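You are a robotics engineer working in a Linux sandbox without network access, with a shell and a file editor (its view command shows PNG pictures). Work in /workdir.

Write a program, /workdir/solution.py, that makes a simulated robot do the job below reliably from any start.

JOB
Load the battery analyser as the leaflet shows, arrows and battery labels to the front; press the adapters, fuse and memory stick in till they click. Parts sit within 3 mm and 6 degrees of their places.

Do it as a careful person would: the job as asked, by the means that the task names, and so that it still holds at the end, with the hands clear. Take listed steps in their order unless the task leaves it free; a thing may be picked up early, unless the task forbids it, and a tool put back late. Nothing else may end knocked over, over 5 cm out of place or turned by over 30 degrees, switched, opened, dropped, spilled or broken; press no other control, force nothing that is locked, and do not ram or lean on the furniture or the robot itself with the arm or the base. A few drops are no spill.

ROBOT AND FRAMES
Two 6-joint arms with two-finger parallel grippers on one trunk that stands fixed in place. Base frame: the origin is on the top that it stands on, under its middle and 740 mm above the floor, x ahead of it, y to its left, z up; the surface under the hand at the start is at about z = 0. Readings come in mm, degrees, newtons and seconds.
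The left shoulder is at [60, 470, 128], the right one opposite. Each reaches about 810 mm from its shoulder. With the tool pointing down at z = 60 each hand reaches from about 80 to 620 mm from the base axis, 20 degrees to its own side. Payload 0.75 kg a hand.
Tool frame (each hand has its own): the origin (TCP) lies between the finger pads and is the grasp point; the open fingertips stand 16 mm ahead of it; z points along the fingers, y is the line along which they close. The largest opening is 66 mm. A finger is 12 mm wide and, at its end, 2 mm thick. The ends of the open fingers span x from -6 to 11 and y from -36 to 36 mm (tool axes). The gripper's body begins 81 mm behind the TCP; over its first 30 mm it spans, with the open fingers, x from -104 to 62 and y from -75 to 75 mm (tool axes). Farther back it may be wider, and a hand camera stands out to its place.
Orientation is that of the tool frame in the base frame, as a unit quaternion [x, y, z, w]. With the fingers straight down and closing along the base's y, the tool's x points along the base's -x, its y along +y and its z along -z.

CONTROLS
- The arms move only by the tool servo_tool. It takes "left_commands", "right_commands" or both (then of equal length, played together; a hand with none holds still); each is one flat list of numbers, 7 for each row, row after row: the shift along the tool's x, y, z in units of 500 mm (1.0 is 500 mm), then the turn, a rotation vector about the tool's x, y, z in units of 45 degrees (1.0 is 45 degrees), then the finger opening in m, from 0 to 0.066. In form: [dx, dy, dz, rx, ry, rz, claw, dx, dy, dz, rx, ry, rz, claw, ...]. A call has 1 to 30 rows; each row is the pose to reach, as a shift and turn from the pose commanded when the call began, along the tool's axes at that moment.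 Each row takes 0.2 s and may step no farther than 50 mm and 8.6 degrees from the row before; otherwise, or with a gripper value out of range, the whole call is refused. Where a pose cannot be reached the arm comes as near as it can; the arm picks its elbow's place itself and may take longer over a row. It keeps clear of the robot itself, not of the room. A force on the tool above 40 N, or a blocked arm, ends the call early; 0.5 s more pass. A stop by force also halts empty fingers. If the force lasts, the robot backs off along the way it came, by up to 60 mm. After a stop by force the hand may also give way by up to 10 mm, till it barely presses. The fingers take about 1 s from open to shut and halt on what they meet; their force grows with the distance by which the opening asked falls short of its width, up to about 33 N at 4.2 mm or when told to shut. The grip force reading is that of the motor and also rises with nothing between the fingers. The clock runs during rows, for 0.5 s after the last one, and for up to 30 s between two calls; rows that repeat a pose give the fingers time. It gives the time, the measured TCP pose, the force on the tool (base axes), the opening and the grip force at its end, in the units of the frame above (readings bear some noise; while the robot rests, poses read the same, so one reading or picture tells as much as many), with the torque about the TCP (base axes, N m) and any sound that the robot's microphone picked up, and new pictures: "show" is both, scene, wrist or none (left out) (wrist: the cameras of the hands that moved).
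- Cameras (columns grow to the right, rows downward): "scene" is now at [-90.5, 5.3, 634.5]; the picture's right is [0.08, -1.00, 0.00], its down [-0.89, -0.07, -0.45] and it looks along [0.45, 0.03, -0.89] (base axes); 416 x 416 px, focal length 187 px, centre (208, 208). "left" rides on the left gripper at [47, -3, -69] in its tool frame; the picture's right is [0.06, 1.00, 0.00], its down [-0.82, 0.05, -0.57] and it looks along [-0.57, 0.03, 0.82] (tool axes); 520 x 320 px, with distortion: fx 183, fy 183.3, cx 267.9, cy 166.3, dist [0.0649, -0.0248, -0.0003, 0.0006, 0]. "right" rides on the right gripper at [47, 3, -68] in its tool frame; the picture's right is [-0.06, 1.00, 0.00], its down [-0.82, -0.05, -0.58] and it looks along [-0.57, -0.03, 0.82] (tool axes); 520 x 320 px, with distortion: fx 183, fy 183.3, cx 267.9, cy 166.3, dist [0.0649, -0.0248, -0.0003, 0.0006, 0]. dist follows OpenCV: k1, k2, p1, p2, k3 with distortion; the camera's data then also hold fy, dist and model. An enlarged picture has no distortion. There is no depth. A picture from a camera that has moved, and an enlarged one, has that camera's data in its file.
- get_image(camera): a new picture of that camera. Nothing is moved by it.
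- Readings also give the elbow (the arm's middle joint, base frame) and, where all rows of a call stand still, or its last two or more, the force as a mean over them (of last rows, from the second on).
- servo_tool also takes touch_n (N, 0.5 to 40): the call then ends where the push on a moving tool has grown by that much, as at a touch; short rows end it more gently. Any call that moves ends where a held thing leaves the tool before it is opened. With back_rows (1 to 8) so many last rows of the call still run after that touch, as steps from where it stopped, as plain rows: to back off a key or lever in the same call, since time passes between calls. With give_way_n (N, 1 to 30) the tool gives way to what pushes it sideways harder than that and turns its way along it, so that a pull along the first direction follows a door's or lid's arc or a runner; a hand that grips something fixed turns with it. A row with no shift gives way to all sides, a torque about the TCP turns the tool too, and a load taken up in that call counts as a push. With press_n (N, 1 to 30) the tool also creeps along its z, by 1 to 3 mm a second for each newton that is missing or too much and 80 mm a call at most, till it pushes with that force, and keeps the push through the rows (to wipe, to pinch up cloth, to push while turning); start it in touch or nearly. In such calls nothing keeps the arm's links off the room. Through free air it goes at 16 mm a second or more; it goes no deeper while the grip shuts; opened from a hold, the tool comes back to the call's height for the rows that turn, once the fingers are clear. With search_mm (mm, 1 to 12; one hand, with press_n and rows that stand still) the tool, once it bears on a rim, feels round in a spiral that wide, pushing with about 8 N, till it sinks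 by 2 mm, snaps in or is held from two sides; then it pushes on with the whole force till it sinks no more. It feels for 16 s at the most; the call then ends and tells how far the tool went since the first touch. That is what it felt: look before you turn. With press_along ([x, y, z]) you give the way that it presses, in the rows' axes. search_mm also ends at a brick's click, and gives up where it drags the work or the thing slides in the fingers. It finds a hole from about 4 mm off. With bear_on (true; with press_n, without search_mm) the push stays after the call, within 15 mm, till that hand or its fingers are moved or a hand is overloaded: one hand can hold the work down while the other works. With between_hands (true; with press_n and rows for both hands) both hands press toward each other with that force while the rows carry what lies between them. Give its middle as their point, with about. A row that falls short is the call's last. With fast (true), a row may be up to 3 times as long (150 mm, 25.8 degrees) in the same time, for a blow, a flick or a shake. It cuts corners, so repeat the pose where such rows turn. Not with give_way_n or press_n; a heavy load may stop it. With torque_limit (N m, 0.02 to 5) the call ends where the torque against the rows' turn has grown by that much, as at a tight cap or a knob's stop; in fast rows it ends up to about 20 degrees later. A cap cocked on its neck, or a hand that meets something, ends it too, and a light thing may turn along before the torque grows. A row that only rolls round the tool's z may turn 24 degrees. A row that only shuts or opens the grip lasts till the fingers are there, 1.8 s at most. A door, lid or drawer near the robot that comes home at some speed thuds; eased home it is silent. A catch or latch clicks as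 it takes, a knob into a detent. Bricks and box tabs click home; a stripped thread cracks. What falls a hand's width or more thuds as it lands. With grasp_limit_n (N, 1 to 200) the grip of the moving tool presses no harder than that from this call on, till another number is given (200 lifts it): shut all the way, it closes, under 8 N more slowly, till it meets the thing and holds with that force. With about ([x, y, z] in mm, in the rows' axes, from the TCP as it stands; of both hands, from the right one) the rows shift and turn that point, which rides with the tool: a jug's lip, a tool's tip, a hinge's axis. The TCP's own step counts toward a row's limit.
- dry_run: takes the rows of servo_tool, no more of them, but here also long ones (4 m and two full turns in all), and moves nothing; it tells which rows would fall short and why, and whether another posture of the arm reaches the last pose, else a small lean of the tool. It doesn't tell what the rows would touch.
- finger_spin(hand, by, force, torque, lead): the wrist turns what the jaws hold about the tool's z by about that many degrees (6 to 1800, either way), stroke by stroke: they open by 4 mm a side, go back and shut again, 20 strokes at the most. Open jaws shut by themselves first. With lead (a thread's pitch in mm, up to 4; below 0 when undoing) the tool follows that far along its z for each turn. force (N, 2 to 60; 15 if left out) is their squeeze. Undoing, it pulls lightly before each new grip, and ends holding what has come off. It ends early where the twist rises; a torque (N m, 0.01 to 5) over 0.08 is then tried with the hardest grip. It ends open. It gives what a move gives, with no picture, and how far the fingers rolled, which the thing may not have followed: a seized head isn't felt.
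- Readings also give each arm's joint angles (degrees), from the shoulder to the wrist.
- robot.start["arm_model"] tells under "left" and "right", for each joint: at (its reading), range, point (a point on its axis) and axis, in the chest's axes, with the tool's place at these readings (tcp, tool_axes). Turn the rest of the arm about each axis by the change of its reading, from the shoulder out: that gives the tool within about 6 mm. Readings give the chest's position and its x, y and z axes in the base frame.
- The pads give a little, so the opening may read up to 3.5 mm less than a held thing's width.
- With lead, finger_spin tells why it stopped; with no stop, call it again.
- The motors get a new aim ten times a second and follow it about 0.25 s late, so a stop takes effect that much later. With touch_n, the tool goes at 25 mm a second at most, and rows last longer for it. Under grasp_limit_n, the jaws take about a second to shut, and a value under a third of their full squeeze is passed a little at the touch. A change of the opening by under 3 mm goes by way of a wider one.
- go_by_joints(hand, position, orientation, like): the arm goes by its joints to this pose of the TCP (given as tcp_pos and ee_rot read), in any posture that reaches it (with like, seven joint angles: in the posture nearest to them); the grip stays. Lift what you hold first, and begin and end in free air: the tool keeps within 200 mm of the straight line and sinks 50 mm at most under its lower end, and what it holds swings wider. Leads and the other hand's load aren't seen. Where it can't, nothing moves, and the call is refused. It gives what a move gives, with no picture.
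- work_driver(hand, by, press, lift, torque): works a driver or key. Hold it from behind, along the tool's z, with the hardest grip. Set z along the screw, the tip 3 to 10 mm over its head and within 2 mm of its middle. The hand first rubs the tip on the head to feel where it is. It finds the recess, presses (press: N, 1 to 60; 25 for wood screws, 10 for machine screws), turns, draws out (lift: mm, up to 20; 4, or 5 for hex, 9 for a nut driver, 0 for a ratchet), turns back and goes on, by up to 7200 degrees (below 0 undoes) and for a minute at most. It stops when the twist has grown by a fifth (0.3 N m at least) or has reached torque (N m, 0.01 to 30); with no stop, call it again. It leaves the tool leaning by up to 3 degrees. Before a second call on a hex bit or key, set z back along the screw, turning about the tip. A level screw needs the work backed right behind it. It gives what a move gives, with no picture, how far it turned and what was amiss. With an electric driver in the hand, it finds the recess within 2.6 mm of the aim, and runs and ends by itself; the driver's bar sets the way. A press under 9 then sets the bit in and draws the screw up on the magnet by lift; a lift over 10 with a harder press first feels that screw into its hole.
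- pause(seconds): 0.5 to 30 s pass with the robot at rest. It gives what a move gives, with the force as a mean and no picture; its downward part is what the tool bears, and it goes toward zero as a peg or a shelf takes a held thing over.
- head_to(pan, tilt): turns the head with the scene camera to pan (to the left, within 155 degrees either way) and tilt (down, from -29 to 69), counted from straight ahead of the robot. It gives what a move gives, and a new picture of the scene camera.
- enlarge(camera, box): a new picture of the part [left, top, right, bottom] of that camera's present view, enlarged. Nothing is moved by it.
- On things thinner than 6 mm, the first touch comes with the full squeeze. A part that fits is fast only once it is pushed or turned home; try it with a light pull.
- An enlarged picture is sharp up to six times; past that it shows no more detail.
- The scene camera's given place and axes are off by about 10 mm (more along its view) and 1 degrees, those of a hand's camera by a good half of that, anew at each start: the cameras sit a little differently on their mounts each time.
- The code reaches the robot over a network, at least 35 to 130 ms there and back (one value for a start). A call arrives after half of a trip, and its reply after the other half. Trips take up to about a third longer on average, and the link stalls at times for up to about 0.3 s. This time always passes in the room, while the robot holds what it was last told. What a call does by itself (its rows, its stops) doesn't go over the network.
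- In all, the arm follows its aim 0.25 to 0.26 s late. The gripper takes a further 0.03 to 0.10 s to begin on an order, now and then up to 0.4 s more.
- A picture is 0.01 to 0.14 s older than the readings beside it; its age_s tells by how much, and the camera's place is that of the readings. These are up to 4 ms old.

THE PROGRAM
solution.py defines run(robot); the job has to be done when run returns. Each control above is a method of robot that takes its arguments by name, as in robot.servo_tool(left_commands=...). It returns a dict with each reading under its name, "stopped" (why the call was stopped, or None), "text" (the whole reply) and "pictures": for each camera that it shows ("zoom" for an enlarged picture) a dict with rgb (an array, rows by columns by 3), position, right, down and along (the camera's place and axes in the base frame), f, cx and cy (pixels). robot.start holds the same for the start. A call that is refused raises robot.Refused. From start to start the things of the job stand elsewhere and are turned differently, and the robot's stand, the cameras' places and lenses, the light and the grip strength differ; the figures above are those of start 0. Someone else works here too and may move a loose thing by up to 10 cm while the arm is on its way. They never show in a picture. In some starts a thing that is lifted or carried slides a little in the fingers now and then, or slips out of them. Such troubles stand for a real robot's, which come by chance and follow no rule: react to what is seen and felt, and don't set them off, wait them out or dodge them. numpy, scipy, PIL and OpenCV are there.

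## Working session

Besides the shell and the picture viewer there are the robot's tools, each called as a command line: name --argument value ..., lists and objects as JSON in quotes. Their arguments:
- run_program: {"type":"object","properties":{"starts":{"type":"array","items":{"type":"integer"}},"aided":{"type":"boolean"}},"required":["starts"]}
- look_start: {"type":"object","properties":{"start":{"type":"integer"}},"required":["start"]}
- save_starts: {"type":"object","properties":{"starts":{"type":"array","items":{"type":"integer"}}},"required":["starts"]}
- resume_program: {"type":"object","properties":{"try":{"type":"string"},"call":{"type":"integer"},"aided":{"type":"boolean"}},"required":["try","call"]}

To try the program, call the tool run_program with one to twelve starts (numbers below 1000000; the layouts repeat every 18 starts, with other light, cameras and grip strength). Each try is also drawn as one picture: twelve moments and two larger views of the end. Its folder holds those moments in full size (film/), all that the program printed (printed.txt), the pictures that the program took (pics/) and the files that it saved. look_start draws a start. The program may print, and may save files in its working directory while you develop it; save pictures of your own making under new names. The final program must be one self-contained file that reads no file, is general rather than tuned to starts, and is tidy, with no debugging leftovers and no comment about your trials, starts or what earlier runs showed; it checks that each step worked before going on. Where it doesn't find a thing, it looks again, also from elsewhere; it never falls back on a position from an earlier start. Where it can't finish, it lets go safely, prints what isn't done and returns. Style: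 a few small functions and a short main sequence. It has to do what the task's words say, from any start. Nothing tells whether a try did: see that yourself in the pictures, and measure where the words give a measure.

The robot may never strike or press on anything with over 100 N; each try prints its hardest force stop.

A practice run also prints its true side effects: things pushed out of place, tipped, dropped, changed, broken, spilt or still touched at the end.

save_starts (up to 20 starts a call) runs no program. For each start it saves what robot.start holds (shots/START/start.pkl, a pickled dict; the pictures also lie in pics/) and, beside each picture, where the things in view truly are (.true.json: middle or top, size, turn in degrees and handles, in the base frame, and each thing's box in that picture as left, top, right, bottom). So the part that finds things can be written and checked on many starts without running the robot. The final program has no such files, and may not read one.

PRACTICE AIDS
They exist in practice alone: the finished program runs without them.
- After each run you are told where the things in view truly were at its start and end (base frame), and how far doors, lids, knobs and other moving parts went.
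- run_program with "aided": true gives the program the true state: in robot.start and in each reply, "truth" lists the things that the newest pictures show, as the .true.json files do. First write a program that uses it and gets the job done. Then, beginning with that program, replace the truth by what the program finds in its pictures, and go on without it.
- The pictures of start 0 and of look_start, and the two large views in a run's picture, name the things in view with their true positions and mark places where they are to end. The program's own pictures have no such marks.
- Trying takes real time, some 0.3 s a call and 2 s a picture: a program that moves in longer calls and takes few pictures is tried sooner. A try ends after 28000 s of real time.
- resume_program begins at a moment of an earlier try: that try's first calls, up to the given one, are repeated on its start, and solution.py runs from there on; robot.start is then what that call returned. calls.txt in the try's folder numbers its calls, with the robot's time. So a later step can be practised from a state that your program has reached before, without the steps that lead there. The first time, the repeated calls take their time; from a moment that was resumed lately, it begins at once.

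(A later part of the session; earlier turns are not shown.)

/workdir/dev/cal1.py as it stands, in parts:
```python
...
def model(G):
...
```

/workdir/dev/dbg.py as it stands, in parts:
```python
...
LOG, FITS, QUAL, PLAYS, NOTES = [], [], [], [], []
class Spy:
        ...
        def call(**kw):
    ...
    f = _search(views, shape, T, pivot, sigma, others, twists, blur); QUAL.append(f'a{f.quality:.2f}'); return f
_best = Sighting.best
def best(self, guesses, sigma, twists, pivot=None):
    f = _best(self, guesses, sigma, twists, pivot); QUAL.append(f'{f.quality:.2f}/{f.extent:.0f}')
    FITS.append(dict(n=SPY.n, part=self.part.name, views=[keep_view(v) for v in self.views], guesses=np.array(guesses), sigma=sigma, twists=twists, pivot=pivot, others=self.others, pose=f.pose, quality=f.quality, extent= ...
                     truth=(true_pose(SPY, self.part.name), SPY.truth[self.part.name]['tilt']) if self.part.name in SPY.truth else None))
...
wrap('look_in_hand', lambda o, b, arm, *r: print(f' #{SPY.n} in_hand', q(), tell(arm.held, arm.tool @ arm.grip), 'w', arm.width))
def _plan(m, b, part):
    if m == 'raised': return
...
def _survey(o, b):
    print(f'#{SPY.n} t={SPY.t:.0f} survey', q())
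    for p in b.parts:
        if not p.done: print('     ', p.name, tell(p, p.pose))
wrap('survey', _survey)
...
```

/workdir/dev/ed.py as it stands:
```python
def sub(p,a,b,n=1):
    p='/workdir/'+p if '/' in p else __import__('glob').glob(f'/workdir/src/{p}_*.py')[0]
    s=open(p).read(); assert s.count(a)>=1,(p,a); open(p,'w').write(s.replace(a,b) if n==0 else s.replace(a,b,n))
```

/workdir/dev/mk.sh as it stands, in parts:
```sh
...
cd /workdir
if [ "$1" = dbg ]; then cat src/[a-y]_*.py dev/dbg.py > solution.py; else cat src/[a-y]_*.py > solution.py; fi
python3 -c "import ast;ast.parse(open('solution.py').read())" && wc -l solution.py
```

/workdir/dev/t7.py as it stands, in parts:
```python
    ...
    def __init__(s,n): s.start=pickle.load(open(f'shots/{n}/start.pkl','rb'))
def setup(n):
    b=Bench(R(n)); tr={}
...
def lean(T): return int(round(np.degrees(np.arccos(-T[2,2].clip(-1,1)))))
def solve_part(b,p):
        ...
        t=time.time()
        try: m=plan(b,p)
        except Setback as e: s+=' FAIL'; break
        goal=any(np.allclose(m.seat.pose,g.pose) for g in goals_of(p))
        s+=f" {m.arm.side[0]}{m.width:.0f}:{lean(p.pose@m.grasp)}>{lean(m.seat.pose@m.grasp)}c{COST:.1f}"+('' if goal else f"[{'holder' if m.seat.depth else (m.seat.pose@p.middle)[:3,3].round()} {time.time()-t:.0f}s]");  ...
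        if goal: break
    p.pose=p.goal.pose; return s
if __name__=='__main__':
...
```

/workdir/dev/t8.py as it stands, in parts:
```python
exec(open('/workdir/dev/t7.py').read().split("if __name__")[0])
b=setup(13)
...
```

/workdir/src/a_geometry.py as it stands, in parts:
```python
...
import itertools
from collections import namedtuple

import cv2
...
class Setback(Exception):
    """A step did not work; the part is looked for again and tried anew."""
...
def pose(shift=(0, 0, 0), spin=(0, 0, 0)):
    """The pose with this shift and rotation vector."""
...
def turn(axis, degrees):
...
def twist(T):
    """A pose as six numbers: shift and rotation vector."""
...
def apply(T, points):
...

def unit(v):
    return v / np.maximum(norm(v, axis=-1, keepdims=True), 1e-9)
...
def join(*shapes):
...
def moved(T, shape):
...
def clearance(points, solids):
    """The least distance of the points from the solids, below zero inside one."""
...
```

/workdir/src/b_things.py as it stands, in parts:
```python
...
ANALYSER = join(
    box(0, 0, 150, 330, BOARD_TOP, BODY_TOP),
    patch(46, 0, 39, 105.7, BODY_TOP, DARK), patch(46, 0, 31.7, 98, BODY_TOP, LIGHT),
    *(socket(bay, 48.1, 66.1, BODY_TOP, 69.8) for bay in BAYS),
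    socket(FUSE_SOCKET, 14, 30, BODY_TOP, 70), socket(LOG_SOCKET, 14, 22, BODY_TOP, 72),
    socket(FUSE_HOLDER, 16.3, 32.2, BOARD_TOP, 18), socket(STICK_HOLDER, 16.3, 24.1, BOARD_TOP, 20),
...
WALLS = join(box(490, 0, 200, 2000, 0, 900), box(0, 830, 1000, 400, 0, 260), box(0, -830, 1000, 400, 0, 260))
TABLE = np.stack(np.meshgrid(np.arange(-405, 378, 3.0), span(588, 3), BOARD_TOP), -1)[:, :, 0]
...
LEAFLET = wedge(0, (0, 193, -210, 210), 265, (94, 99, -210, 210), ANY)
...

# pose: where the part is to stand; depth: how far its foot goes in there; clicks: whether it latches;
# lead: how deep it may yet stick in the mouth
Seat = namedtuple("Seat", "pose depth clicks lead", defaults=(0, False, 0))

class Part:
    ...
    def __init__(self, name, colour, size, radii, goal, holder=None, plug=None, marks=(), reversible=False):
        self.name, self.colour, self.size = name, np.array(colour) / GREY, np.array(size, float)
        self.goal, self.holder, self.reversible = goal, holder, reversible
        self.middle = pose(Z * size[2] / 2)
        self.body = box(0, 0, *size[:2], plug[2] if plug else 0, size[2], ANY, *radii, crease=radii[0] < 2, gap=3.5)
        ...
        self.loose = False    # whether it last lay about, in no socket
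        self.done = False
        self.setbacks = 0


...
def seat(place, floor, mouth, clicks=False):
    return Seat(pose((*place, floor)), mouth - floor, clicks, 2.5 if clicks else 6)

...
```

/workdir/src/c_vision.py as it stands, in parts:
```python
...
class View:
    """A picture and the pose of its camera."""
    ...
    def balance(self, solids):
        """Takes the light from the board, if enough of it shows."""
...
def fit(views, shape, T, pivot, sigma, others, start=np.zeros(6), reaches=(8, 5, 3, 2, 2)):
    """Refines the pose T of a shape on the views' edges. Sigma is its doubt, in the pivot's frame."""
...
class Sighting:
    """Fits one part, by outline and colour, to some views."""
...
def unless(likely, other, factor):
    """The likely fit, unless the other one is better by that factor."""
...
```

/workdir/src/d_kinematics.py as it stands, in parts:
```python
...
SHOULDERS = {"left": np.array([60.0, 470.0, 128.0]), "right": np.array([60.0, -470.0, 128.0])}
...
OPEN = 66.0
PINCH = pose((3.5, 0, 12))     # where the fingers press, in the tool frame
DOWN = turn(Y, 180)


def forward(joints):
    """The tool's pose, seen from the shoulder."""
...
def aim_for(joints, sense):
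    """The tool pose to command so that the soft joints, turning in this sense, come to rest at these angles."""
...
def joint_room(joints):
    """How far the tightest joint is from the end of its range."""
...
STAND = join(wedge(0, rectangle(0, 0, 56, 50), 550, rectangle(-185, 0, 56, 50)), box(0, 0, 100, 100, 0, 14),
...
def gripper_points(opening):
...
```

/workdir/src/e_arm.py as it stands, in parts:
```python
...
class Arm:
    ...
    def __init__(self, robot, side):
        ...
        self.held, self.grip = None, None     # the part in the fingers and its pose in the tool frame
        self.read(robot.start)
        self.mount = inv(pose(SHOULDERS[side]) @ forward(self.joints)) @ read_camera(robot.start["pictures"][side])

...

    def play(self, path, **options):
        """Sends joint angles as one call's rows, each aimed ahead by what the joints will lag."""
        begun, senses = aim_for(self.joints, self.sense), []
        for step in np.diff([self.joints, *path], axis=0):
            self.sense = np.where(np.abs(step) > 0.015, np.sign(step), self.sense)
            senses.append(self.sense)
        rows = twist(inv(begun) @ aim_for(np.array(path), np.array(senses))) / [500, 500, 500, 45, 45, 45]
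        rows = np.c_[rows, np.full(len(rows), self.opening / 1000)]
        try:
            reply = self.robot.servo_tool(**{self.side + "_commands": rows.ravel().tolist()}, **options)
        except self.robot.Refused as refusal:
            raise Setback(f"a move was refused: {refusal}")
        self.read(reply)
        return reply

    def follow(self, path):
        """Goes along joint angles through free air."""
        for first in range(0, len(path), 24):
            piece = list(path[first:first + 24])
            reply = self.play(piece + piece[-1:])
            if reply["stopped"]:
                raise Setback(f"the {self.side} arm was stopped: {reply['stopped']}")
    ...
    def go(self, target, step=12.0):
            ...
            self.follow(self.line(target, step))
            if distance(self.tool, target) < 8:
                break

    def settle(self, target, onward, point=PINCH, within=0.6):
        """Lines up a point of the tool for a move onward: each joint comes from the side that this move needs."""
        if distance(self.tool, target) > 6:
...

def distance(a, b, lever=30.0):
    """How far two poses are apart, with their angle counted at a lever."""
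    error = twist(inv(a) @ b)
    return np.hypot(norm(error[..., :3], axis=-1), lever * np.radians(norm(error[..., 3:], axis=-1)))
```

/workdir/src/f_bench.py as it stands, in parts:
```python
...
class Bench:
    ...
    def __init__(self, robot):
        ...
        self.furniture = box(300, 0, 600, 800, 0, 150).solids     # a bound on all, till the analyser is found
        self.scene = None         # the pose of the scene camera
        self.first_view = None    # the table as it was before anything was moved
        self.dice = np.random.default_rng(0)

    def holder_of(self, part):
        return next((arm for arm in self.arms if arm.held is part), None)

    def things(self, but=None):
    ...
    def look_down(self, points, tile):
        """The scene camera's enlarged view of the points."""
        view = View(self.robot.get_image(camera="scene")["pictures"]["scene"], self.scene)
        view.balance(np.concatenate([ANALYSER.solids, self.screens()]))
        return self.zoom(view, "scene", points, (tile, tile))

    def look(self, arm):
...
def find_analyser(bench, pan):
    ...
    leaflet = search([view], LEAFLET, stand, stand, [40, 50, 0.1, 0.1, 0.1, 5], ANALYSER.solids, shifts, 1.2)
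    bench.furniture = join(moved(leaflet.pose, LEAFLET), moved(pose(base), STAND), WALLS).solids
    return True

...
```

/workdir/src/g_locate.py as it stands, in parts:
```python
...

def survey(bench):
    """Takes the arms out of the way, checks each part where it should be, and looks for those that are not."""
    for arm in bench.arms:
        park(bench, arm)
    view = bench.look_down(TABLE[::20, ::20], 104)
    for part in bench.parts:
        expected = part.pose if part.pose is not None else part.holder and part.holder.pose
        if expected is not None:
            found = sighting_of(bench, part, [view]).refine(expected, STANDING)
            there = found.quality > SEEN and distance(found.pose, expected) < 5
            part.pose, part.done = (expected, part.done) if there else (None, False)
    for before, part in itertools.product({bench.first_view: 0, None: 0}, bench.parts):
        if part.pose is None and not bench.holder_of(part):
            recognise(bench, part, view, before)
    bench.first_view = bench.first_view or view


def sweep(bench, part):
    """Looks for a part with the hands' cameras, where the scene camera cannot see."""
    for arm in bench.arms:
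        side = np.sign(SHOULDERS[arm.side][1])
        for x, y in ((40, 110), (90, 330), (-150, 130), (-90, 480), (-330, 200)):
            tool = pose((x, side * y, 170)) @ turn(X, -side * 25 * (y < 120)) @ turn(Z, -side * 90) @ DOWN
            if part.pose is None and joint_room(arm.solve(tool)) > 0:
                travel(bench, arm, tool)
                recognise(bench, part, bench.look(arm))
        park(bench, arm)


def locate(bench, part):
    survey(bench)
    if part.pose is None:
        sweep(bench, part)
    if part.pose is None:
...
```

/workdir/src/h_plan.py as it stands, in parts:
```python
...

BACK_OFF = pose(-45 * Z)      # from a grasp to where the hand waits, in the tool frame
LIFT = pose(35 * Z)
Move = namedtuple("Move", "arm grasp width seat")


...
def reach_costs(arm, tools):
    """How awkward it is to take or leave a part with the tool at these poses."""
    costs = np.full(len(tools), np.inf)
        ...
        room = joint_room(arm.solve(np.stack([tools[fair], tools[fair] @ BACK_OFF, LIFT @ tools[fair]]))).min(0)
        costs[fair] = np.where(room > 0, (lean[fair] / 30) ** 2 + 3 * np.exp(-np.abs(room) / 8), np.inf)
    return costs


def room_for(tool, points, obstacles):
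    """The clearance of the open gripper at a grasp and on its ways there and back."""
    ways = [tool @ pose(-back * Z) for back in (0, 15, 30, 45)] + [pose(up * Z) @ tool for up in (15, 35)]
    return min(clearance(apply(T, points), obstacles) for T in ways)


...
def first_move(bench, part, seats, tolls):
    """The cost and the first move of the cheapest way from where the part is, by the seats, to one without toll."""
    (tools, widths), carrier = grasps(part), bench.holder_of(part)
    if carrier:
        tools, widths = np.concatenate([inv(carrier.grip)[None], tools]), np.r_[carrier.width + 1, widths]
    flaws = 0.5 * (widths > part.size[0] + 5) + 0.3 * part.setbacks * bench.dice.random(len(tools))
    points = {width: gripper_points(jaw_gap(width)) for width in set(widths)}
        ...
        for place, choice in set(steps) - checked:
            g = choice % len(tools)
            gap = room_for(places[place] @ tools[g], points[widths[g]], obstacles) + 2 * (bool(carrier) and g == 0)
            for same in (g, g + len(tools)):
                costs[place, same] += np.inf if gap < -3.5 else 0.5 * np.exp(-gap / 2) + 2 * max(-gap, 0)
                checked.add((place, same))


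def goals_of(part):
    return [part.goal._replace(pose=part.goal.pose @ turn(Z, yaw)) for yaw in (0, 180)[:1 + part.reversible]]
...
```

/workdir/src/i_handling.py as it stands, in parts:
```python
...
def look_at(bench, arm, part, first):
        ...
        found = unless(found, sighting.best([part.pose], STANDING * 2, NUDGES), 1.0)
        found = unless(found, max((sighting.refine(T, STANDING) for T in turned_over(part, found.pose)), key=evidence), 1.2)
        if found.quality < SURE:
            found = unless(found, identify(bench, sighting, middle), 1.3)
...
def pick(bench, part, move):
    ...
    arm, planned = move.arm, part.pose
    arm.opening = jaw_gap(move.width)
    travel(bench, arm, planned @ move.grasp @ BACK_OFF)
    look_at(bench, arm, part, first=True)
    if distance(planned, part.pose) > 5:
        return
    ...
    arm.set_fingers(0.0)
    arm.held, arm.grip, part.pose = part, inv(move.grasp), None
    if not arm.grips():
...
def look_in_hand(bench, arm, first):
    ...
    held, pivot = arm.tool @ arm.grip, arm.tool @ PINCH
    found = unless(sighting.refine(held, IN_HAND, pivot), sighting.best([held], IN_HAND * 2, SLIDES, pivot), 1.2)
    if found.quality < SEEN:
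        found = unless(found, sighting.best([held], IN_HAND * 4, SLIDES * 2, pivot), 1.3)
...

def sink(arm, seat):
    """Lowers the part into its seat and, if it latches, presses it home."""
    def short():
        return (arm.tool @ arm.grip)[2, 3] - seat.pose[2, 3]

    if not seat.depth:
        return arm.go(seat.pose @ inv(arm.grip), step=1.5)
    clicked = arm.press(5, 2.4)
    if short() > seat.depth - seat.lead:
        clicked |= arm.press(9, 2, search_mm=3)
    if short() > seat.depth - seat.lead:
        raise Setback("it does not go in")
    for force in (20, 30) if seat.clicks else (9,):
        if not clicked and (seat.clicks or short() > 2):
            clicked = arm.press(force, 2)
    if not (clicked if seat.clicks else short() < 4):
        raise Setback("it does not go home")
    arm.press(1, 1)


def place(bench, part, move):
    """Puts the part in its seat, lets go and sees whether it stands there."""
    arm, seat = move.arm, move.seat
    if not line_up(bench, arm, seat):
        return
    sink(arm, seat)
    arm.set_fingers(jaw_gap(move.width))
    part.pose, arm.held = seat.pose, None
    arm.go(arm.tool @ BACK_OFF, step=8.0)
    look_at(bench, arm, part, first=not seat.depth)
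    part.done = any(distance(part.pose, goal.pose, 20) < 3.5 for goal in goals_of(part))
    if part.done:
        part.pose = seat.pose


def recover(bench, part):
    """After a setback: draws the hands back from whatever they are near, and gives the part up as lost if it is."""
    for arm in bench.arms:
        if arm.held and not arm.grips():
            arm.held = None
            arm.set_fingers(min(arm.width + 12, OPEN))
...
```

```bash
cd /workdir && cat > /tmp/e.py <<'E'
exec(open('/workdir/dev/ed.py').read())
# geometry
sub('a','''from collections import namedtuple
''','''from collections import Counter, namedtuple
from contextlib import suppress
''')
sub('a','''def unit(v):''','''def distance(a, b, lever=30.0):
    """How far two poses are apart, with their angle counted at a lever."""
    return norm((a - b) * np.r_[np.full(3, lever / 2 ** 0.5), 1], axis=(-2, -1))


def unit(v):''')
s=open('src/e_arm.py').read(); open('src/e_arm.py','w').write(s[:s.index('\n\ndef distance')])
# things
sub('b','''# pose: where the part is to stand; depth: how far its foot goes in there; clicks: whether it latches;
# lead: how deep it may yet stick in the mouth
Seat = namedtuple("Seat", "pose depth clicks lead", defaults=(0, False, 0))''','''# pose: where the part is to stand; depth: how far its foot goes in there; clicks: whether it latches
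Seat = namedtuple("Seat", "pose depth clicks", defaults=(0, False))''')
sub('b','mouth - floor, clicks, 2.5 if clicks else 6)','mouth - floor, clicks)')
sub('b','''        self.goal, self.holder, self.reversible = goal, holder, reversible
''','''        self.goals = [goal._replace(pose=goal.pose @ turn(Z, yaw)) for yaw in (0, 180)[:1 + reversible]]
        self.holder = holder
''')
sub('b','''        self.done = False
        self.setbacks = 0
''','''        self.home = False     # whether it was felt to go all the way into its seat

    @property
    def done(self):
        return self.home and self.pose is not None and any(distance(self.pose, g.pose, 20) < 3.5 for g in self.goals)
''')
# arm
sub('e','''        self.read(robot.start)
''','''        self.tried = []                       # the tool poses at which it has set out to take or leave a part
        self.read(robot.start)
''')
sub('e','''    def play(self, path, **options):
        """Sends joint angles as one call's rows, each aimed ahead by what the joints will lag."""
        begun, senses = aim_for(self.joints, self.sense), []
        for step in np.diff([self.joints, *path], axis=0):
            self.sense = np.where(np.abs(step) > 0.015, np.sign(step), self.sense)
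            senses.append(self.sense)
        rows = twist(inv(begun) @ aim_for(np.array(path), np.array(senses))) / [500, 500, 500, 45, 45, 45]
        rows = np.c_[rows, np.full(len(rows), self.opening / 1000)]
        try:
            reply = self.robot.servo_tool(**{self.side + "_commands": rows.ravel().tolist()}, **options)
        except self.robot.Refused as refusal:
            raise Setback(f"a move was refused: {refusal}")
        self.read(reply)
        return reply

    def follow(self, path):
        """Goes along joint angles through free air."""
        for first in range(0, len(path), 24):
            piece = list(path[first:first + 24])
            reply = self.play(piece + piece[-1:])
''','''    def send(self, control, path, senses, **options):
        """Calls a control with rows for these joint angles, each aimed ahead by what the joints will lag."""
        rows = twist(inv(aim_for(self.joints, self.sense)) @ aim_for(np.array(path), np.array(senses)))
        rows = np.c_[rows / [500, 500, 500, 45, 45, 45], np.full(len(rows), self.opening / 1000)]
        try:
            return control(**{self.side + "_commands": rows.ravel().tolist()}, **options)
        except self.robot.Refused as refusal:
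            raise Setback(f"a move was refused: {refusal}") from None

    def may_reach(self, tool):
        """Whether the robot, which keeps clear of itself, would let the hand come there with a little to spare."""
        nearer = pose(5 * unit((self.model[:3] - tool[:3, 3]) * [1, 1, 0]) - 3 * Z) @ tool
        path = [*np.linspace(self.joints, self.solve(tool @ BACK_OFF), 9)[1:], self.solve(nearer)]
        return "robot's body" not in self.send(self.robot.dry_run, path, self.sense)["text"]

    def play(self, path, **options):
        """Goes along joint angles in one call."""
        senses = [self.sense]
        for step in np.diff([self.joints, *path], axis=0):
            senses.append(np.where(np.abs(step) > 0.015, np.sign(step), senses[-1]))
        reply = self.send(self.robot.servo_tool, path, senses[1:], **options)
        self.sense = senses[-1]
        self.read(reply)
        return reply

    def follow(self, path):
        """Goes along joint angles through free air."""
        for first in range(0, len(path), 24):
            piece = path[first:first + 24]
            lead_in = int(distance(forward(self.joints), forward(piece[0]), 300) / 30)
            reply = self.play([*np.linspace(self.joints, piece[0], lead_in + 2)[1:-1], *piece, piece[-1]])
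''')
sub('e','''            if distance(self.tool, target) < 8:
                break
''','''            if distance(self.tool, target) < 8:
                return
        if distance(self.tool, target) > 12:
            raise Setback(f"the {self.side} arm stays short of its aim")
''')
sub('d','''DOWN = turn(Y, 180)
''','''BACK_OFF = pose(-45 * Z)       # from a grasp to where the hand waits, in the tool frame
LIFT = pose(35 * Z)
DOWN = turn(Y, 180)
''')
sub('h','''BACK_OFF = pose(-45 * Z)      # from a grasp to where the hand waits, in the tool frame
LIFT = pose(35 * Z)
''','')
# bench
sub('f','''        self.dice = np.random.default_rng(0)

    def holder_of(self, part):
        return next((arm for arm in self.arms if arm.held is part), None)
''','''
    def carrier(self):
        """The arm that holds a part, if one does."""
        return next((arm for arm in self.arms if arm.held), None)

    def next_part(self):
        return self.carrier().held if self.carrier() else next((part for part in self.parts if not part.done), None)
''')
sub('f','''        self.scene = None  ''','''        self.stand = STAND.solids
        self.scene = None  ''')
sub('f','''    bench.furniture = join(moved(leaflet.pose, LEAFLET), moved(pose(base), STAND), WALLS).solids
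''','''    bench.stand = moved(pose(base), STAND).solids
    bench.furniture = np.concatenate([moved(leaflet.pose, LEAFLET).solids, bench.stand, WALLS.solids])
''')
sub('f','''        """The scene camera's enlarged view of the points."""
        view = View(self.robot.get_image(camera="scene")["pictures"]["scene"], self.scene)
        view.balance(np.concatenate([ANALYSER.solids, self.screens()]))
        return self.zoom(view, "scene", points, (tile, tile))
''','''        """The scene camera's enlarged view of the points; it follows the analyser, should that have crept."""
        view, screens = View(self.robot.get_image(camera="scene")["pictures"]["scene"], self.scene), self.screens()
        view.balance(np.concatenate([ANALYSER.solids, screens]))
        view = self.zoom(view, "scene", points, (tile, tile))
        found = fit([view], ANALYSER, pose(), pose(), [1.5, 1.5, 0.01, 0.01, 0.01, 0.3], screens, reaches=(3, 2, 2))
        if found.quality > 0.7:
            self.scene = view.camera = inv(found.pose) @ view.camera
        return view
''')
# locate
s=open('src/g_locate.py').read()
open('src/g_locate.py','w').write(s[:s.index('def survey')]+'''def survey(bench):
    """Takes the arms out of the way, checks each part where it should be, and looks for those that are not."""
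    for arm in bench.arms:
        park(bench, arm)
    view = bench.look_down(TABLE[::20, ::20], 104)
    for part in bench.parts:
        if part.pose is None and part.holder:
            part.pose, part.loose = part.holder.pose, False
        if part.pose is not None:
            found = sighting_of(bench, part, [view]).refine(part.pose, STANDING)
            if found.quality < SEEN or distance(found.pose, part.pose) > 5:
                part.pose = None
    for before, part in itertools.product([bench.first_view, None] if bench.first_view else [None], bench.parts):
        if part.pose is None:
            recognise(bench, part, view, before)
    bench.first_view = bench.first_view or view


def sweep(bench, part):
    """Looks for a part with the hands' cameras, where the scene camera cannot see."""
    for arm in bench.arms:
        side = np.sign(SHOULDERS[arm.side][1])
        for x, y in ((40, 110), (90, 330), (-150, 130), (-90, 480), (-330, 200)):
            tool = pose((x, side * y, 170)) @ turn(X, -side * 25 * (y < 120)) @ turn(Z, -side * 90) @ DOWN
            if joint_room(arm.solve(tool)) > 0:
                with suppress(Setback):
                    travel(bench, arm, tool)
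                    recognise(bench, part, bench.look(arm))
            if part.pose is not None:
                return
        park(bench, arm)
    raise Setback("it is not found")
''')
# plan
sub('h','''        costs[fair] = np.where(room > 0, (lean[fair] / 30) ** 2 + 3 * np.exp(-np.abs(room) / 8), np.inf)
''','''        tries = sum(np.exp(-(distance(tools[fair], tool, 60) / 20) ** 2) for tool in arm.tried)
        costs[fair] = (lean[fair] / 30) ** 2 + np.where(room > 0, 3 * np.exp(-np.abs(room) / 8), np.inf)
        costs[fair] += 2.5 * np.maximum(tries - 1, 0)
''')
sub('h','''    """How awkward it is to take or leave a part with the tool at these poses."""''','''    """How awkward it is to take or leave a part at these tool poses; those that were tried in vain cost more."""''')
sub('h','''def room_for(tool, points, obstacles):
    """The clearance of the open gripper at a grasp and on its ways there and back."""
    ways = [tool @ pose(-back * Z) for back in (0, 15, 30, 45)] + [pose(up * Z) @ tool for up in (15, 35)]
    return min(clearance(apply(T, points), obstacles) for T in ways)
''','''def crowding(bench, arm, tool, points, obstacles, allowance):
    """The cost of how near the open gripper comes to things, at a grasp and on its ways there and back."""
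    ways = [tool @ pose(-back * Z) for back in (0, 15, 30, 45)] + [pose(up * Z) @ tool for up in (15, 35)]
    gap = min(clearance(apply(T, points), obstacles) for T in ways) + allowance
    if gap < -3.5 or clearance(apply(tool, points), bench.stand) < 80 and not arm.may_reach(tool):
        return np.inf
    return 0.5 * np.exp(-gap / 2) + 2 * max(-gap, 0)
''')
sub('h','grasps(part), bench.holder_of(part)','grasps(part), bench.carrier()')
sub('h',' + 0.3 * part.setbacks * bench.dice.random(len(tools))','')
sub('h','''            g = choice % len(tools)
            gap = room_for(places[place] @ tools[g], points[widths[g]], obstacles) + 2 * (bool(carrier) and g == 0)
            for same in (g, g + len(tools)):
                costs[place, same] += np.inf if gap < -3.5 else 0.5 * np.exp(-gap / 2) + 2 * max(-gap, 0)
                checked.add((place, same))
''','''            side, g = divmod(choice, len(tools))
            costs[place, choice] += crowding(bench, bench.arms[side], places[place] @ tools[g], points[widths[g]],
                                             obstacles, allowance=2 if carrier and g == 0 else 0)
        checked.update(steps)
''')
s=open('src/h_plan.py').read()
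open('src/h_plan.py','w').write(s[:s.index('def goals_of')]+'''def plan(bench, part, goals):
    """The next move: straight to one of the goals if that is easy, else perhaps by way of a spare seat."""
    cost, move = first_move(bench, part, goals, [0] * len(goals))
    if cost > 7:
        spare = spare_seats(bench, part)
        tolls = [0] * len(goals) + [2.5 if each.depth else 3.5 for each in spare]
        cost, move = first_move(bench, part, goals + spare, tolls)
    if move is None:
        raise Setback("no grasp leads to its place")
    return move
''')
# handling
sub('i','''        found = unless(found, max((sighting.refine(T, STANDING) for T in turned_over(part, found.pose)), key=evidence), 1.2)
''','''        turned = (sighting.refine(T, STANDING) for T in turned_over(part, found.pose))
        found = unless(found, max(turned, key=evidence), 1.2)
''')
sub('i','''    arm.opening = jaw_gap(move.width)
    travel(''','''    arm.tried.append(planned @ move.grasp)
    arm.opening = jaw_gap(move.width)
    travel(''')
sub('i','if distance(planned, part.pose) > 5:','if distance(planned, part.pose) > 5 or part.done:')
sub('i','arm.held, arm.grip, part.pose = part, inv(move.grasp), None','arm.held, arm.grip, part.pose, part.home = part, inv(move.grasp), None, False')
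sub('i','''    found = unless(sighting.refine(held, IN_HAND, pivot), sighting.best([held], IN_HAND * 2, SLIDES, pivot), 1.2)
''','''    found = sighting.refine(held, IN_HAND if first else IN_HAND / 2, pivot)
    found = unless(found, sighting.best([held], IN_HAND * 2, SLIDES, pivot), 1.2)
''')
s=open('src/i_handling.py').read()
open('src/i_handling.py','w').write(s[:s.index('def sink')]+'''def sink(arm, seat):
    """Lowers the part into its seat, feeling for the opening if need be; one that latches is pressed till it clicks."""
    def short():
        return (arm.tool @ arm.grip)[2, 3] - seat.pose[2, 3]

    if not seat.depth:
        return arm.go(seat.pose @ inv(arm.grip), step=1.5)
    clicked = arm.press(5, 2.4)
    if short() > (seat.depth - 2.5 if seat.clicks else 3):
        clicked |= arm.press(9, 2, search_mm=3)
    if seat.clicks:
        clicked = clicked or arm.press(20, 2) or arm.press(20, 2, search_mm=3) or arm.press(27, 2)
    arm.press(1, 1)
    if not (clicked if seat.clicks else short() < seat.depth / 2):
        raise Setback("it does not go home")


def place(bench, part, move):
    """Puts the part in its seat, lets go and sees whether it stands there."""
    arm, seat = move.arm, move.seat
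    arm.tried.append(seat.pose @ move.grasp)
    if not line_up(bench, arm, seat):
        return
    sink(arm, seat)
    arm.set_fingers(jaw_gap(move.width))
    arm.held, part.pose, part.loose, part.home = None, seat.pose, not seat.depth, True
    arm.go(arm.tool @ BACK_OFF, step=8.0)
    look_at(bench, arm, part, first=True)
    if part.done:
        part.pose = seat.pose


def draw_back(bench, arm):
    """Lifts a hand away from whatever it is near; if it has lost hold of its part, it opens first."""
    if arm.held and not arm.grips():
        arm.held = None
        arm.set_fingers(min(arm.width + 12, OPEN))
    if clearance(apply(arm.tool, gripper_points(arm.width)), bench.obstacles()) < 70:
        arm.go(LIFT @ arm.tool, step=5.0)


# ---------------------------------------------------------------- the job

MOST_TRIES = 30      # for one part


def take_stock(bench):
    """Draws the hands back and, unless one still holds a part, looks over the whole bench."""
    for arm in bench.arms:
        draw_back(bench, arm)
    if not bench.carrier():
        survey(bench)


def advance(bench, part, goals):
    """Makes the next move on a part's way to one of the goals."""
    if part.pose is None and not bench.carrier():
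        return sweep(bench, part)
    move = plan(bench, part, goals)
    for arm in bench.arms:
        if arm is not move.arm:
            park(bench, arm)
    (place if move.arm.held else pick)(bench, part, move)


def load(bench):
    """Works through the leaflet's steps till a look over the bench shows all in place, or one will not work."""
    tries, going_well = Counter(), False
    while tries[part := bench.next_part()] < MOST_TRIES:
        tries[part] += 1
        try:
            if part and going_well:
                advance(bench, part, part.goals)
            else:
                take_stock(bench)
                if not bench.next_part():
                    return
            going_well = True
        except Setback as setback:
            print(f"{part.name}: {setback}" if part else setback)
            going_well = False


def let_go(bench, arm):
    """Sets down what a hand still holds, on a spare seat or else straight below it, and takes the hand clear."""
    for _ in range(3):
        with suppress(Setback):
            draw_back(bench, arm)
            if arm.held:
                advance(bench, arm.held, spare_seats(bench, arm.held))
    with suppress(Setback):
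        if arm.held:
            for _ in range(3):
                arm.press(2, 6)
            arm.held = None
            arm.set_fingers(min(arm.width + 12, OPEN))
            draw_back(bench, arm)
        park(bench, arm)


def run(robot):
    bench = Bench(robot)
    try:
        get_ready(bench)
        load(bench)
    except Setback as setback:
        print(setback)
    for arm in bench.arms:
        let_go(bench, arm)
    undone = [part.name for part in bench.parts if not part.done]
    print("not done: " + ", ".join(undone) if undone else "the analyser is loaded")
''')
# debug wrapper
sub('dev/dbg.py','''def _plan(m, b, part):''','''def _plan(m, b, part, goals):''')
sub('dev/dbg.py','''_best = Sighting.best
def best(self, guesses, sigma, twists, pivot=None):
    f = _best(self, guesses, sigma, twists, pivot); QUAL.append(f'{f.quality:.2f}/{f.extent:.0f}')
''','''_best, _refine, DEPTH = Sighting.best, Sighting.refine, []
def best(self, guesses, sigma, twists, pivot=None):
    DEPTH.append(1); f = _best(self, guesses, sigma, twists, pivot); DEPTH.pop()
    return keep_fit(self, f, 'b', guesses, sigma, twists, pivot)
def refine(self, T, sigma, pivot=None, start=np.zeros(6)):
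    f = _refine(self, T, sigma, pivot, start)
    return f if DEPTH else keep_fit(self, f, '', [T], sigma, None, pivot)
Sighting.refine = refine
def keep_fit(self, f, tag, guesses, sigma, twists, pivot):
    QUAL.append(f'{tag}{f.quality:.2f}/{f.extent:.0f}'.replace('0.', '.'))
''')
sub('dev/dbg.py',"twists=twists, pivot","pivot")
sub('dev/t7.py','plan(b,p)','plan(b,p,p.goals)'); sub('dev/t7.py','goals_of(p)','p.goals'); sub('dev/t7.py','p.goal.pose','p.goals[0].pose')
sub('dev/t7.py','''def setup(n):''','''def may_reach(s,tool):
    P=apply(tool,gripper_points(54)); r=norm(P[:,:2]-s.model[:2],axis=1); return (r>np.where(P[:,2]<85,122,110)).all()
Arm.may_reach=may_reach
def setup(n):''')
sub('dev/t7.py','''    for p in b.parts:
        t=tr''','''    b.stand=moved(pose(-a),STAND).solids
    for p in b.parts:
        t=tr''')
E
python3 /tmp/e.py && python3 --version && dev/mk.sh dbg && grep -n "reversible\|\.goal\b\|holder_of\|setbacks" src/*.py; time python3 dev/t7.py 0 2 4 14 17 8
```

```text
Python 3.13.15
1425 solution.py
src/b_things.py:42:    def __init__(self, name, colour, size, radii, goal, holder=None, plug=None, marks=(), reversible=False):
src/b_things.py:44:        self.goals = [goal._replace(pose=goal.pose @ turn(Z, yaw)) for yaw in (0, 180)[:1 + reversible]]
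src/b_things.py:100:                 seat(FUSE_HOLDER, BOARD_TOP, 18), plug=(6, 22, 10), reversible=True),
0  l40:0>0c0.3 | l40:0>0c0.2 | l40:30>30c2.4 | l40:20>20c1.5 | r6:25>25c2.0 | r6:10>10c0.7 | r6:0>0c0.1 | r6:0>0c0.1 | r29:30>60c11.0[[-330. -153.   14.] 6s] r9:0>0c0.4 | r9:0>0c0.0
2  FAIL | l40:0>0c0.2 | l40:0>0c0.3 | l40:15>15c1.1 | r6:45>45c5.1 | r6:25>25c2.3 | r6:10>10c0.5 | r6:0>0c0.1 | r9:10>10c0.4 | r9:5>5c0.1
4  l40:0>0c0.1 | l40:5>5c0.4 | l40:0>0c0.3 | l40:15>15c1.6 | r6:20>20c1.4 | r6:0>0c0.8 | r6:0>0c0.1 | r6:0>0c0.1 | r29:30>60c11.8[holder 9s] r9:0>0c0.2 | r9:0>0c0.0
14  l40:0>0c0.2 | l40:0>0c0.1 | l40:5>5c0.3 | l40:15>15c3.5 | r6:45>45c5.1 | r6:25>25c2.3 | r6:10>10c0.5 | r6:0>0c0.1 | r29:10>10c14.8[[-210. -303.    5.] 16s] r29:40>50c9.7[holder 5s] r9:10>10c0.5 | r9:5>5c0.1
17  l40:5>5c0.3 | l40:0>0c0.2 | l40:5>5c0.2 | l40:15>15c1.0 | r6:20>20c1.4 | r6:0>0c0.8 | r6:0>0c0.1 | r6:0>0c0.1 | r9:30>60c8.4 | r9:0>0c0.0
8  l40:0>0c0.2 | l40:0>0c0.1 | l40:0>0c0.2 | l40:10>10c0.8 | r6:40>40c4.0 | r6:20>20c1.5 | r6:5>5c0.3 | r6:0>0c0.1 | r9:0>0c0.2 | r9:0>0c0.1
real	1m29.777s
user	2m39.461s
sys	0m13.821s
```

```bash
cd /workdir && python3 - <<'E'
import json,glob,numpy as np
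for n in range(18):
    tr={}
    for f in glob.glob(f'shots/{n}/pics/*.true.json'): tr.update({t['name']:t for t in json.load(open(f))['things']})
    s=''
    for k,t in tr.items():
        c=np.array(t['centre'])
        if 'adapter' in k or 'fuse' in k:
            for b,nm in (((60,470),'L'),((60,-470),'R'),((0,0),'P')):
                r=np.linalg.norm(c[:2]-b)
                if r<200: s+=f" {k[:5]} {c[:2]} yaw{t['yaw']:.0f} {nm}{r:.0f};"
    print(n,s)
E
```

```text
0  blue  [86. 76.] yaw77 P115; yello [194. 357.] yaw-142 L175;
1  yello [240. 476.] yaw154 L180;
2  blue  [196. 458.] yaw136 L137; blade [160. -18.] yaw135 P161;
3  yello [112. 159.] yaw98 P194;
4  red a [207. 387.] yaw-8 L169; grey  [ 88. 162.] yaw65 P184;
5 
6 
7  yello [172. 335.] yaw-27 L175;
8 
9 
10 
11  grey  [210. 379.] yaw151 L175;
12  blade [143. -63.] yaw-150 P156;
13 
14  yello [ 93. 115.] yaw-116 P148;
15  blue  [113. 321.] yaw5 L158; red a [221. 424.] yaw126 L167; grey  [ 81. 173.] yaw171 P191;
16  red a [227. 416.] yaw-119 L176; blade [ -30. -181.] yaw-84 P183;
17  yello [ 70. 153.] yaw155 P168;
```

run_program --starts '[0,2,17]' --aided true

```text
start 0: the program ran to its end; ended at 734 s after 644 calls; force stops 0; side effects: none; picture: runs/017_start0/film.png
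truly, at the start (base frame, mm): white battery middle [317.0, -234.0, 36.0], turned -90.0 degrees; black battery middle [242.0, -319.0, 41.0], turned -90.0 degrees; green battery middle [317.0, -319.0, 35.0], turned -90.0 degrees; orange battery middle [242.0, -234.0, 39.0], turned -90.0 degrees; blue adapter middle [86.0, 76.0, 14.0], turned 77.0 degrees; red adapter middle [247.0, 254.0, 22.0], turned -40.0 degrees; yellow adapter middle [194.0, 357.0, 22.0], turned -142.0 degrees; grey adapter middle [310.0, 425.0, 14.0], turned -169.0 degrees; memory stick middle [392.0, -234.0, 34.0], turned -90.0 degrees; blade fuse middle [464.0, -331.0, 5.0], turned -92.0 degrees; battery analyser middle [317.0, 1.0, 40.0], turned -90.0 degrees; analyser board middle [317.0, 1.0, 12.0], turned -90.0 degrees; analyser leaflet middle [556.0, 27.0, 133.0], turned -92.0 degrees
truly, at the end (base frame, mm): white battery middle [295.0, 114.0, 100.0], turned -90.0 degrees; black battery middle [296.0, 39.0, 105.0], turned -90.0 degrees; green battery middle [296.0, -37.0, 99.0], turned -90.0 degrees; orange battery middle [295.0, -112.0, 103.0], turned -90.0 degrees; blue adapter middle [296.0, 113.0, 74.0], turned -90.0 degrees; red adapter middle [296.0, 38.0, 74.0], turned -90.0 degrees; yellow adapter middle [296.0, -37.0, 74.0], turned -90.0 degrees; grey adapter middle [296.0, -112.0, 74.0], turned -90.0 degrees; memory stick middle [366.0, -134.0, 86.0], turned -91.0 degrees; blade fuse middle [366.0, -84.0, 74.0], turned 90.0 degrees
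{'press_n': 1} F [-5.2, -4.4, 2.4] w 8.0  []
      part at [  48.8 -133.5   84.4    1.1   -0.4   -0.5] true [  48. -135.   86.   -1.] tilt 1
 #633 look_at a0.88 .82/28 [  47.8 -135.1   86.    -0.1    0.    -0.1] true [  48. -135.   86.   -1.] tilt 1
#644 t=733 survey .67/59 .71/57 .80/56 .82/59 .73/54 .74/76 .64/46 .79/63 .62/25 .62/19
the analyser is loaded
--------------------------------------------------------------------------------------------------------------------------------------------------------------------------------------------------------------------------------------------------------------------------------------------------------------------------------------------------------------------------------------------------------------------------------------------------------------------------------------------------------------------------------------------------------------------------------------------------------------------------------------------------------------------------------------------------------------------------------------------------------------------------------------------------------------------------------------------------------------------------------------------------------------------------------------------------------------------------------------------------------------------------------------------------------------------------------------------------------------------------------------------------------------------------------------------------------------------------------------------------------------------------------------------------------------------------------------------------------------------------------------------------------------------------------------------------------------------------------------------------------------------------------------------------------------------------------------------------------------------------------------------------------------------------------------------------------------------------------------------------------------------------------------------------------------------------------------------------------------------------------------------------------------------------------------------------------------------------------------------------------------------------------------------------------------------------------
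END calls 644 t 733 cpu 142 setbacks ['#139 the left arm stays short of its aim', '#200 the left arm stays short of its aim'] not done []

start 2: the program ran to its end; ended at 548 s after 1725 calls; force stops 0; side effects: none; picture: runs/017_start2/film.png
truly, at the start (base frame, mm): white battery middle [367.0, -184.0, 36.0], turned -90.0 degrees; black battery middle [292.0, -269.0, 41.0], turned -90.0 degrees; green battery middle [367.0, -269.0, 35.0], turned -90.0 degrees; orange battery middle [292.0, -184.0, 39.0], turned -90.0 degrees; blue adapter middle [196.0, 458.0, 14.0], turned 136.0 degrees; red adapter middle [362.0, 340.0, 22.0], turned 120.0 degrees; yellow adapter middle [422.0, 490.0, 14.0], turned -173.0 degrees; grey adapter middle [220.0, 218.0, 18.0], turned -147.0 degrees; memory stick middle [442.0, -184.0, 34.0], turned -90.0 degrees; blade fuse middle [160.0, -18.0, 14.0], turned 135.0 degrees; battery analyser middle [367.0, 51.0, 40.0], turned -90.0 degrees; analyser board middle [367.0, 51.0, 12.0], turned -90.0 degrees; analyser leaflet middle [612.0, 33.0, 133.0], turned -89.0 degrees
truly, at the end (base frame, mm): white battery middle [367.0, -184.0, 36.0], turned -90.0 degrees; black battery middle [292.0, -269.0, 41.0], turned -90.0 degrees; green battery middle [367.0, -269.0, 35.0], turned -90.0 degrees; orange battery middle [292.0, -184.0, 39.0], turned -90.0 degrees; blue adapter middle [196.0, 458.0, 14.0], turned 136.0 degrees; red adapter middle [362.0, 340.0, 22.0], turned 120.0 degrees; yellow adapter middle [422.0, 490.0, 14.0], turned -173.0 degrees; grey adapter middle [220.0, 218.0, 18.0], turned -147.0 degrees; memory stick middle [442.0, -184.0, 34.0], turned -90.0 degrees; blade fuse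 middle [160.0, -18.0, 14.0], turned 135.0 degrees; battery analyser middle [367.0, 51.0, 40.0], turned -90.0 degrees
------------------------------------------------------------------------------------------------------------------------------------------------------------------------------------------------------------------------------------------------------------------------------------------------------------------------------------------------------------------------------------------------------------------------------------------------------------------------------------------------------------------------------------------------------------------------------------------------------------------------------------------------------------------------------------------------------------------------------------------------------------------------------------------------------------------------------------------------------------------------------------------------------------------------------------------------------------------------------------------------------------------------------------------------------------------------------------------------------------------------------------------------------------------------------------------------------------------------------------------------------------------------------------------------------------------------------------------------------------------------------------------------------------------------------------------------------------------------------------------------------------------------------------------------------------------------------------------------------------------------------------------------------------------------------------------------------------------------------------------------------------------------------------------------------------
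END calls 1725 t 52 cpu 419 setbacks ['#143 no grasp leads to its place', '#256 no grasp leads to its place', '#369 no grasp leads to its place', '#482 no grasp leads to its place', '#595 no grasp leads to its place', '#708 no grasp leads to its place', '#821 no grasp leads to its place', '#934 no grasp leads to its place', '#1047 no grasp leads to its place', '#1160 no grasp leads to its place', '#1273 no grasp leads to its place', '#1386 no grasp leads to its place', '#1499 no grasp leads to its place', '#1612 no grasp leads to its place', '#1725 no grasp leads to its place'] not done ['blue adapter', 'red adapter', 'yellow adapter', 'grey adapter', 'white battery', 'black battery', 'green battery', 'orange battery', 'blade fuse', 'memory stick']

start 17: the program ran to its end; ended at 1416 s after 803 calls; force stops 0; side effects: none; picture: runs/017_start17/film.png
truly, at the start (base frame, mm): white battery middle [217.0, -234.0, 36.0], turned -90.0 degrees; black battery middle [142.0, -319.0, 41.0], turned -90.0 degrees; green battery middle [217.0, -319.0, 35.0], turned -90.0 degrees; orange battery middle [142.0, -234.0, 39.0], turned -90.0 degrees; blue adapter middle [290.0, 211.0, 22.0], turned 103.0 degrees; red adapter middle [194.0, 293.0, 22.0], turned 71.0 degrees; yellow adapter middle [70.0, 153.0, 18.0], turned 155.0 degrees; grey adapter middle [325.0, 381.0, 20.0], turned -148.0 degrees; memory stick middle [292.0, -234.0, 34.0], turned -90.0 degrees; blade fuse middle [370.0, -306.0, 15.0], turned -174.0 degrees; battery analyser middle [217.0, 1.0, 40.0], turned -90.0 degrees; analyser leaflet middle [464.0, -27.0, 133.0], turned -94.0 degrees; analyser board middle [217.0, 1.0, 12.0], turned -90.0 degrees
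truly, at the end (base frame, mm): white battery middle [196.0, 111.0, 103.0], turned -90.0 degrees; black battery middle [195.0, 38.0, 105.0], turned -90.0 degrees; green battery middle [195.0, -31.0, 100.0], turned -90.0 degrees; orange battery middle [195.0, -112.0, 103.0], turned -90.0 degrees; blue adapter middle [195.0, 114.0, 76.0], turned -90.0 degrees; red adapter middle [195.0, 38.0, 74.0], turned -90.0 degrees; yellow adapter middle [195.0, -37.0, 74.0], turned -90.0 degrees; grey adapter middle [195.0, -112.0, 74.0], turned -90.0 degrees; memory stick middle [292.0, -234.0, 34.0], turned -90.0 degrees; blade fuse middle [39.0, -184.0, 15.0], turned 150.0 degrees
------------------------------------------------------------------------------------------------------------------------------------------------------------------------------------------------------------------------------------------------------------------------------------------------------------------------------------------------------------------------------------------------------------------------------------------------------------------------------------------------------------------------------------------------------------------------------------------------------------------------------------------------------------------------------------------------------------------------------------------------------------------------------------------------------------------------------------------------------------------------------------------------------------------------------------------------------------------------------------------------------------------------------------------------------------------------------------------------------------------------------------------------------------------------------------------------------------------------------------------------------------------------------------------------------------------------------------------------------------------------------------------------------------------------------------------------------------------------------------------------------------------------------------------------------------------------------------------------------------------------------------------------------------------------------------------------------------------------------------------------------------------------------------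------------------------------------------------------------------------------------------------------------------------------------------------------------------------------------------------------------------------------------------------------
END calls 803 t 1416 cpu 332 setbacks ['#387 it is not where it was seen', '#425 no grasp leads to its place', '#452 it is not found', '#479 it is not found', '#506 it is not found', '#533 it is not found', '#560 it is not found', '#587 it is not found', '#614 it is not found', '#641 it is not found', '#668 it is not found', '#695 it is not found', '#722 it is not found', '#749 it is not found', '#776 it is not found', '#803 it is not found'] not done ['blue adapter', 'white battery', 'green battery', 'blade fuse', 'memory stick']
```

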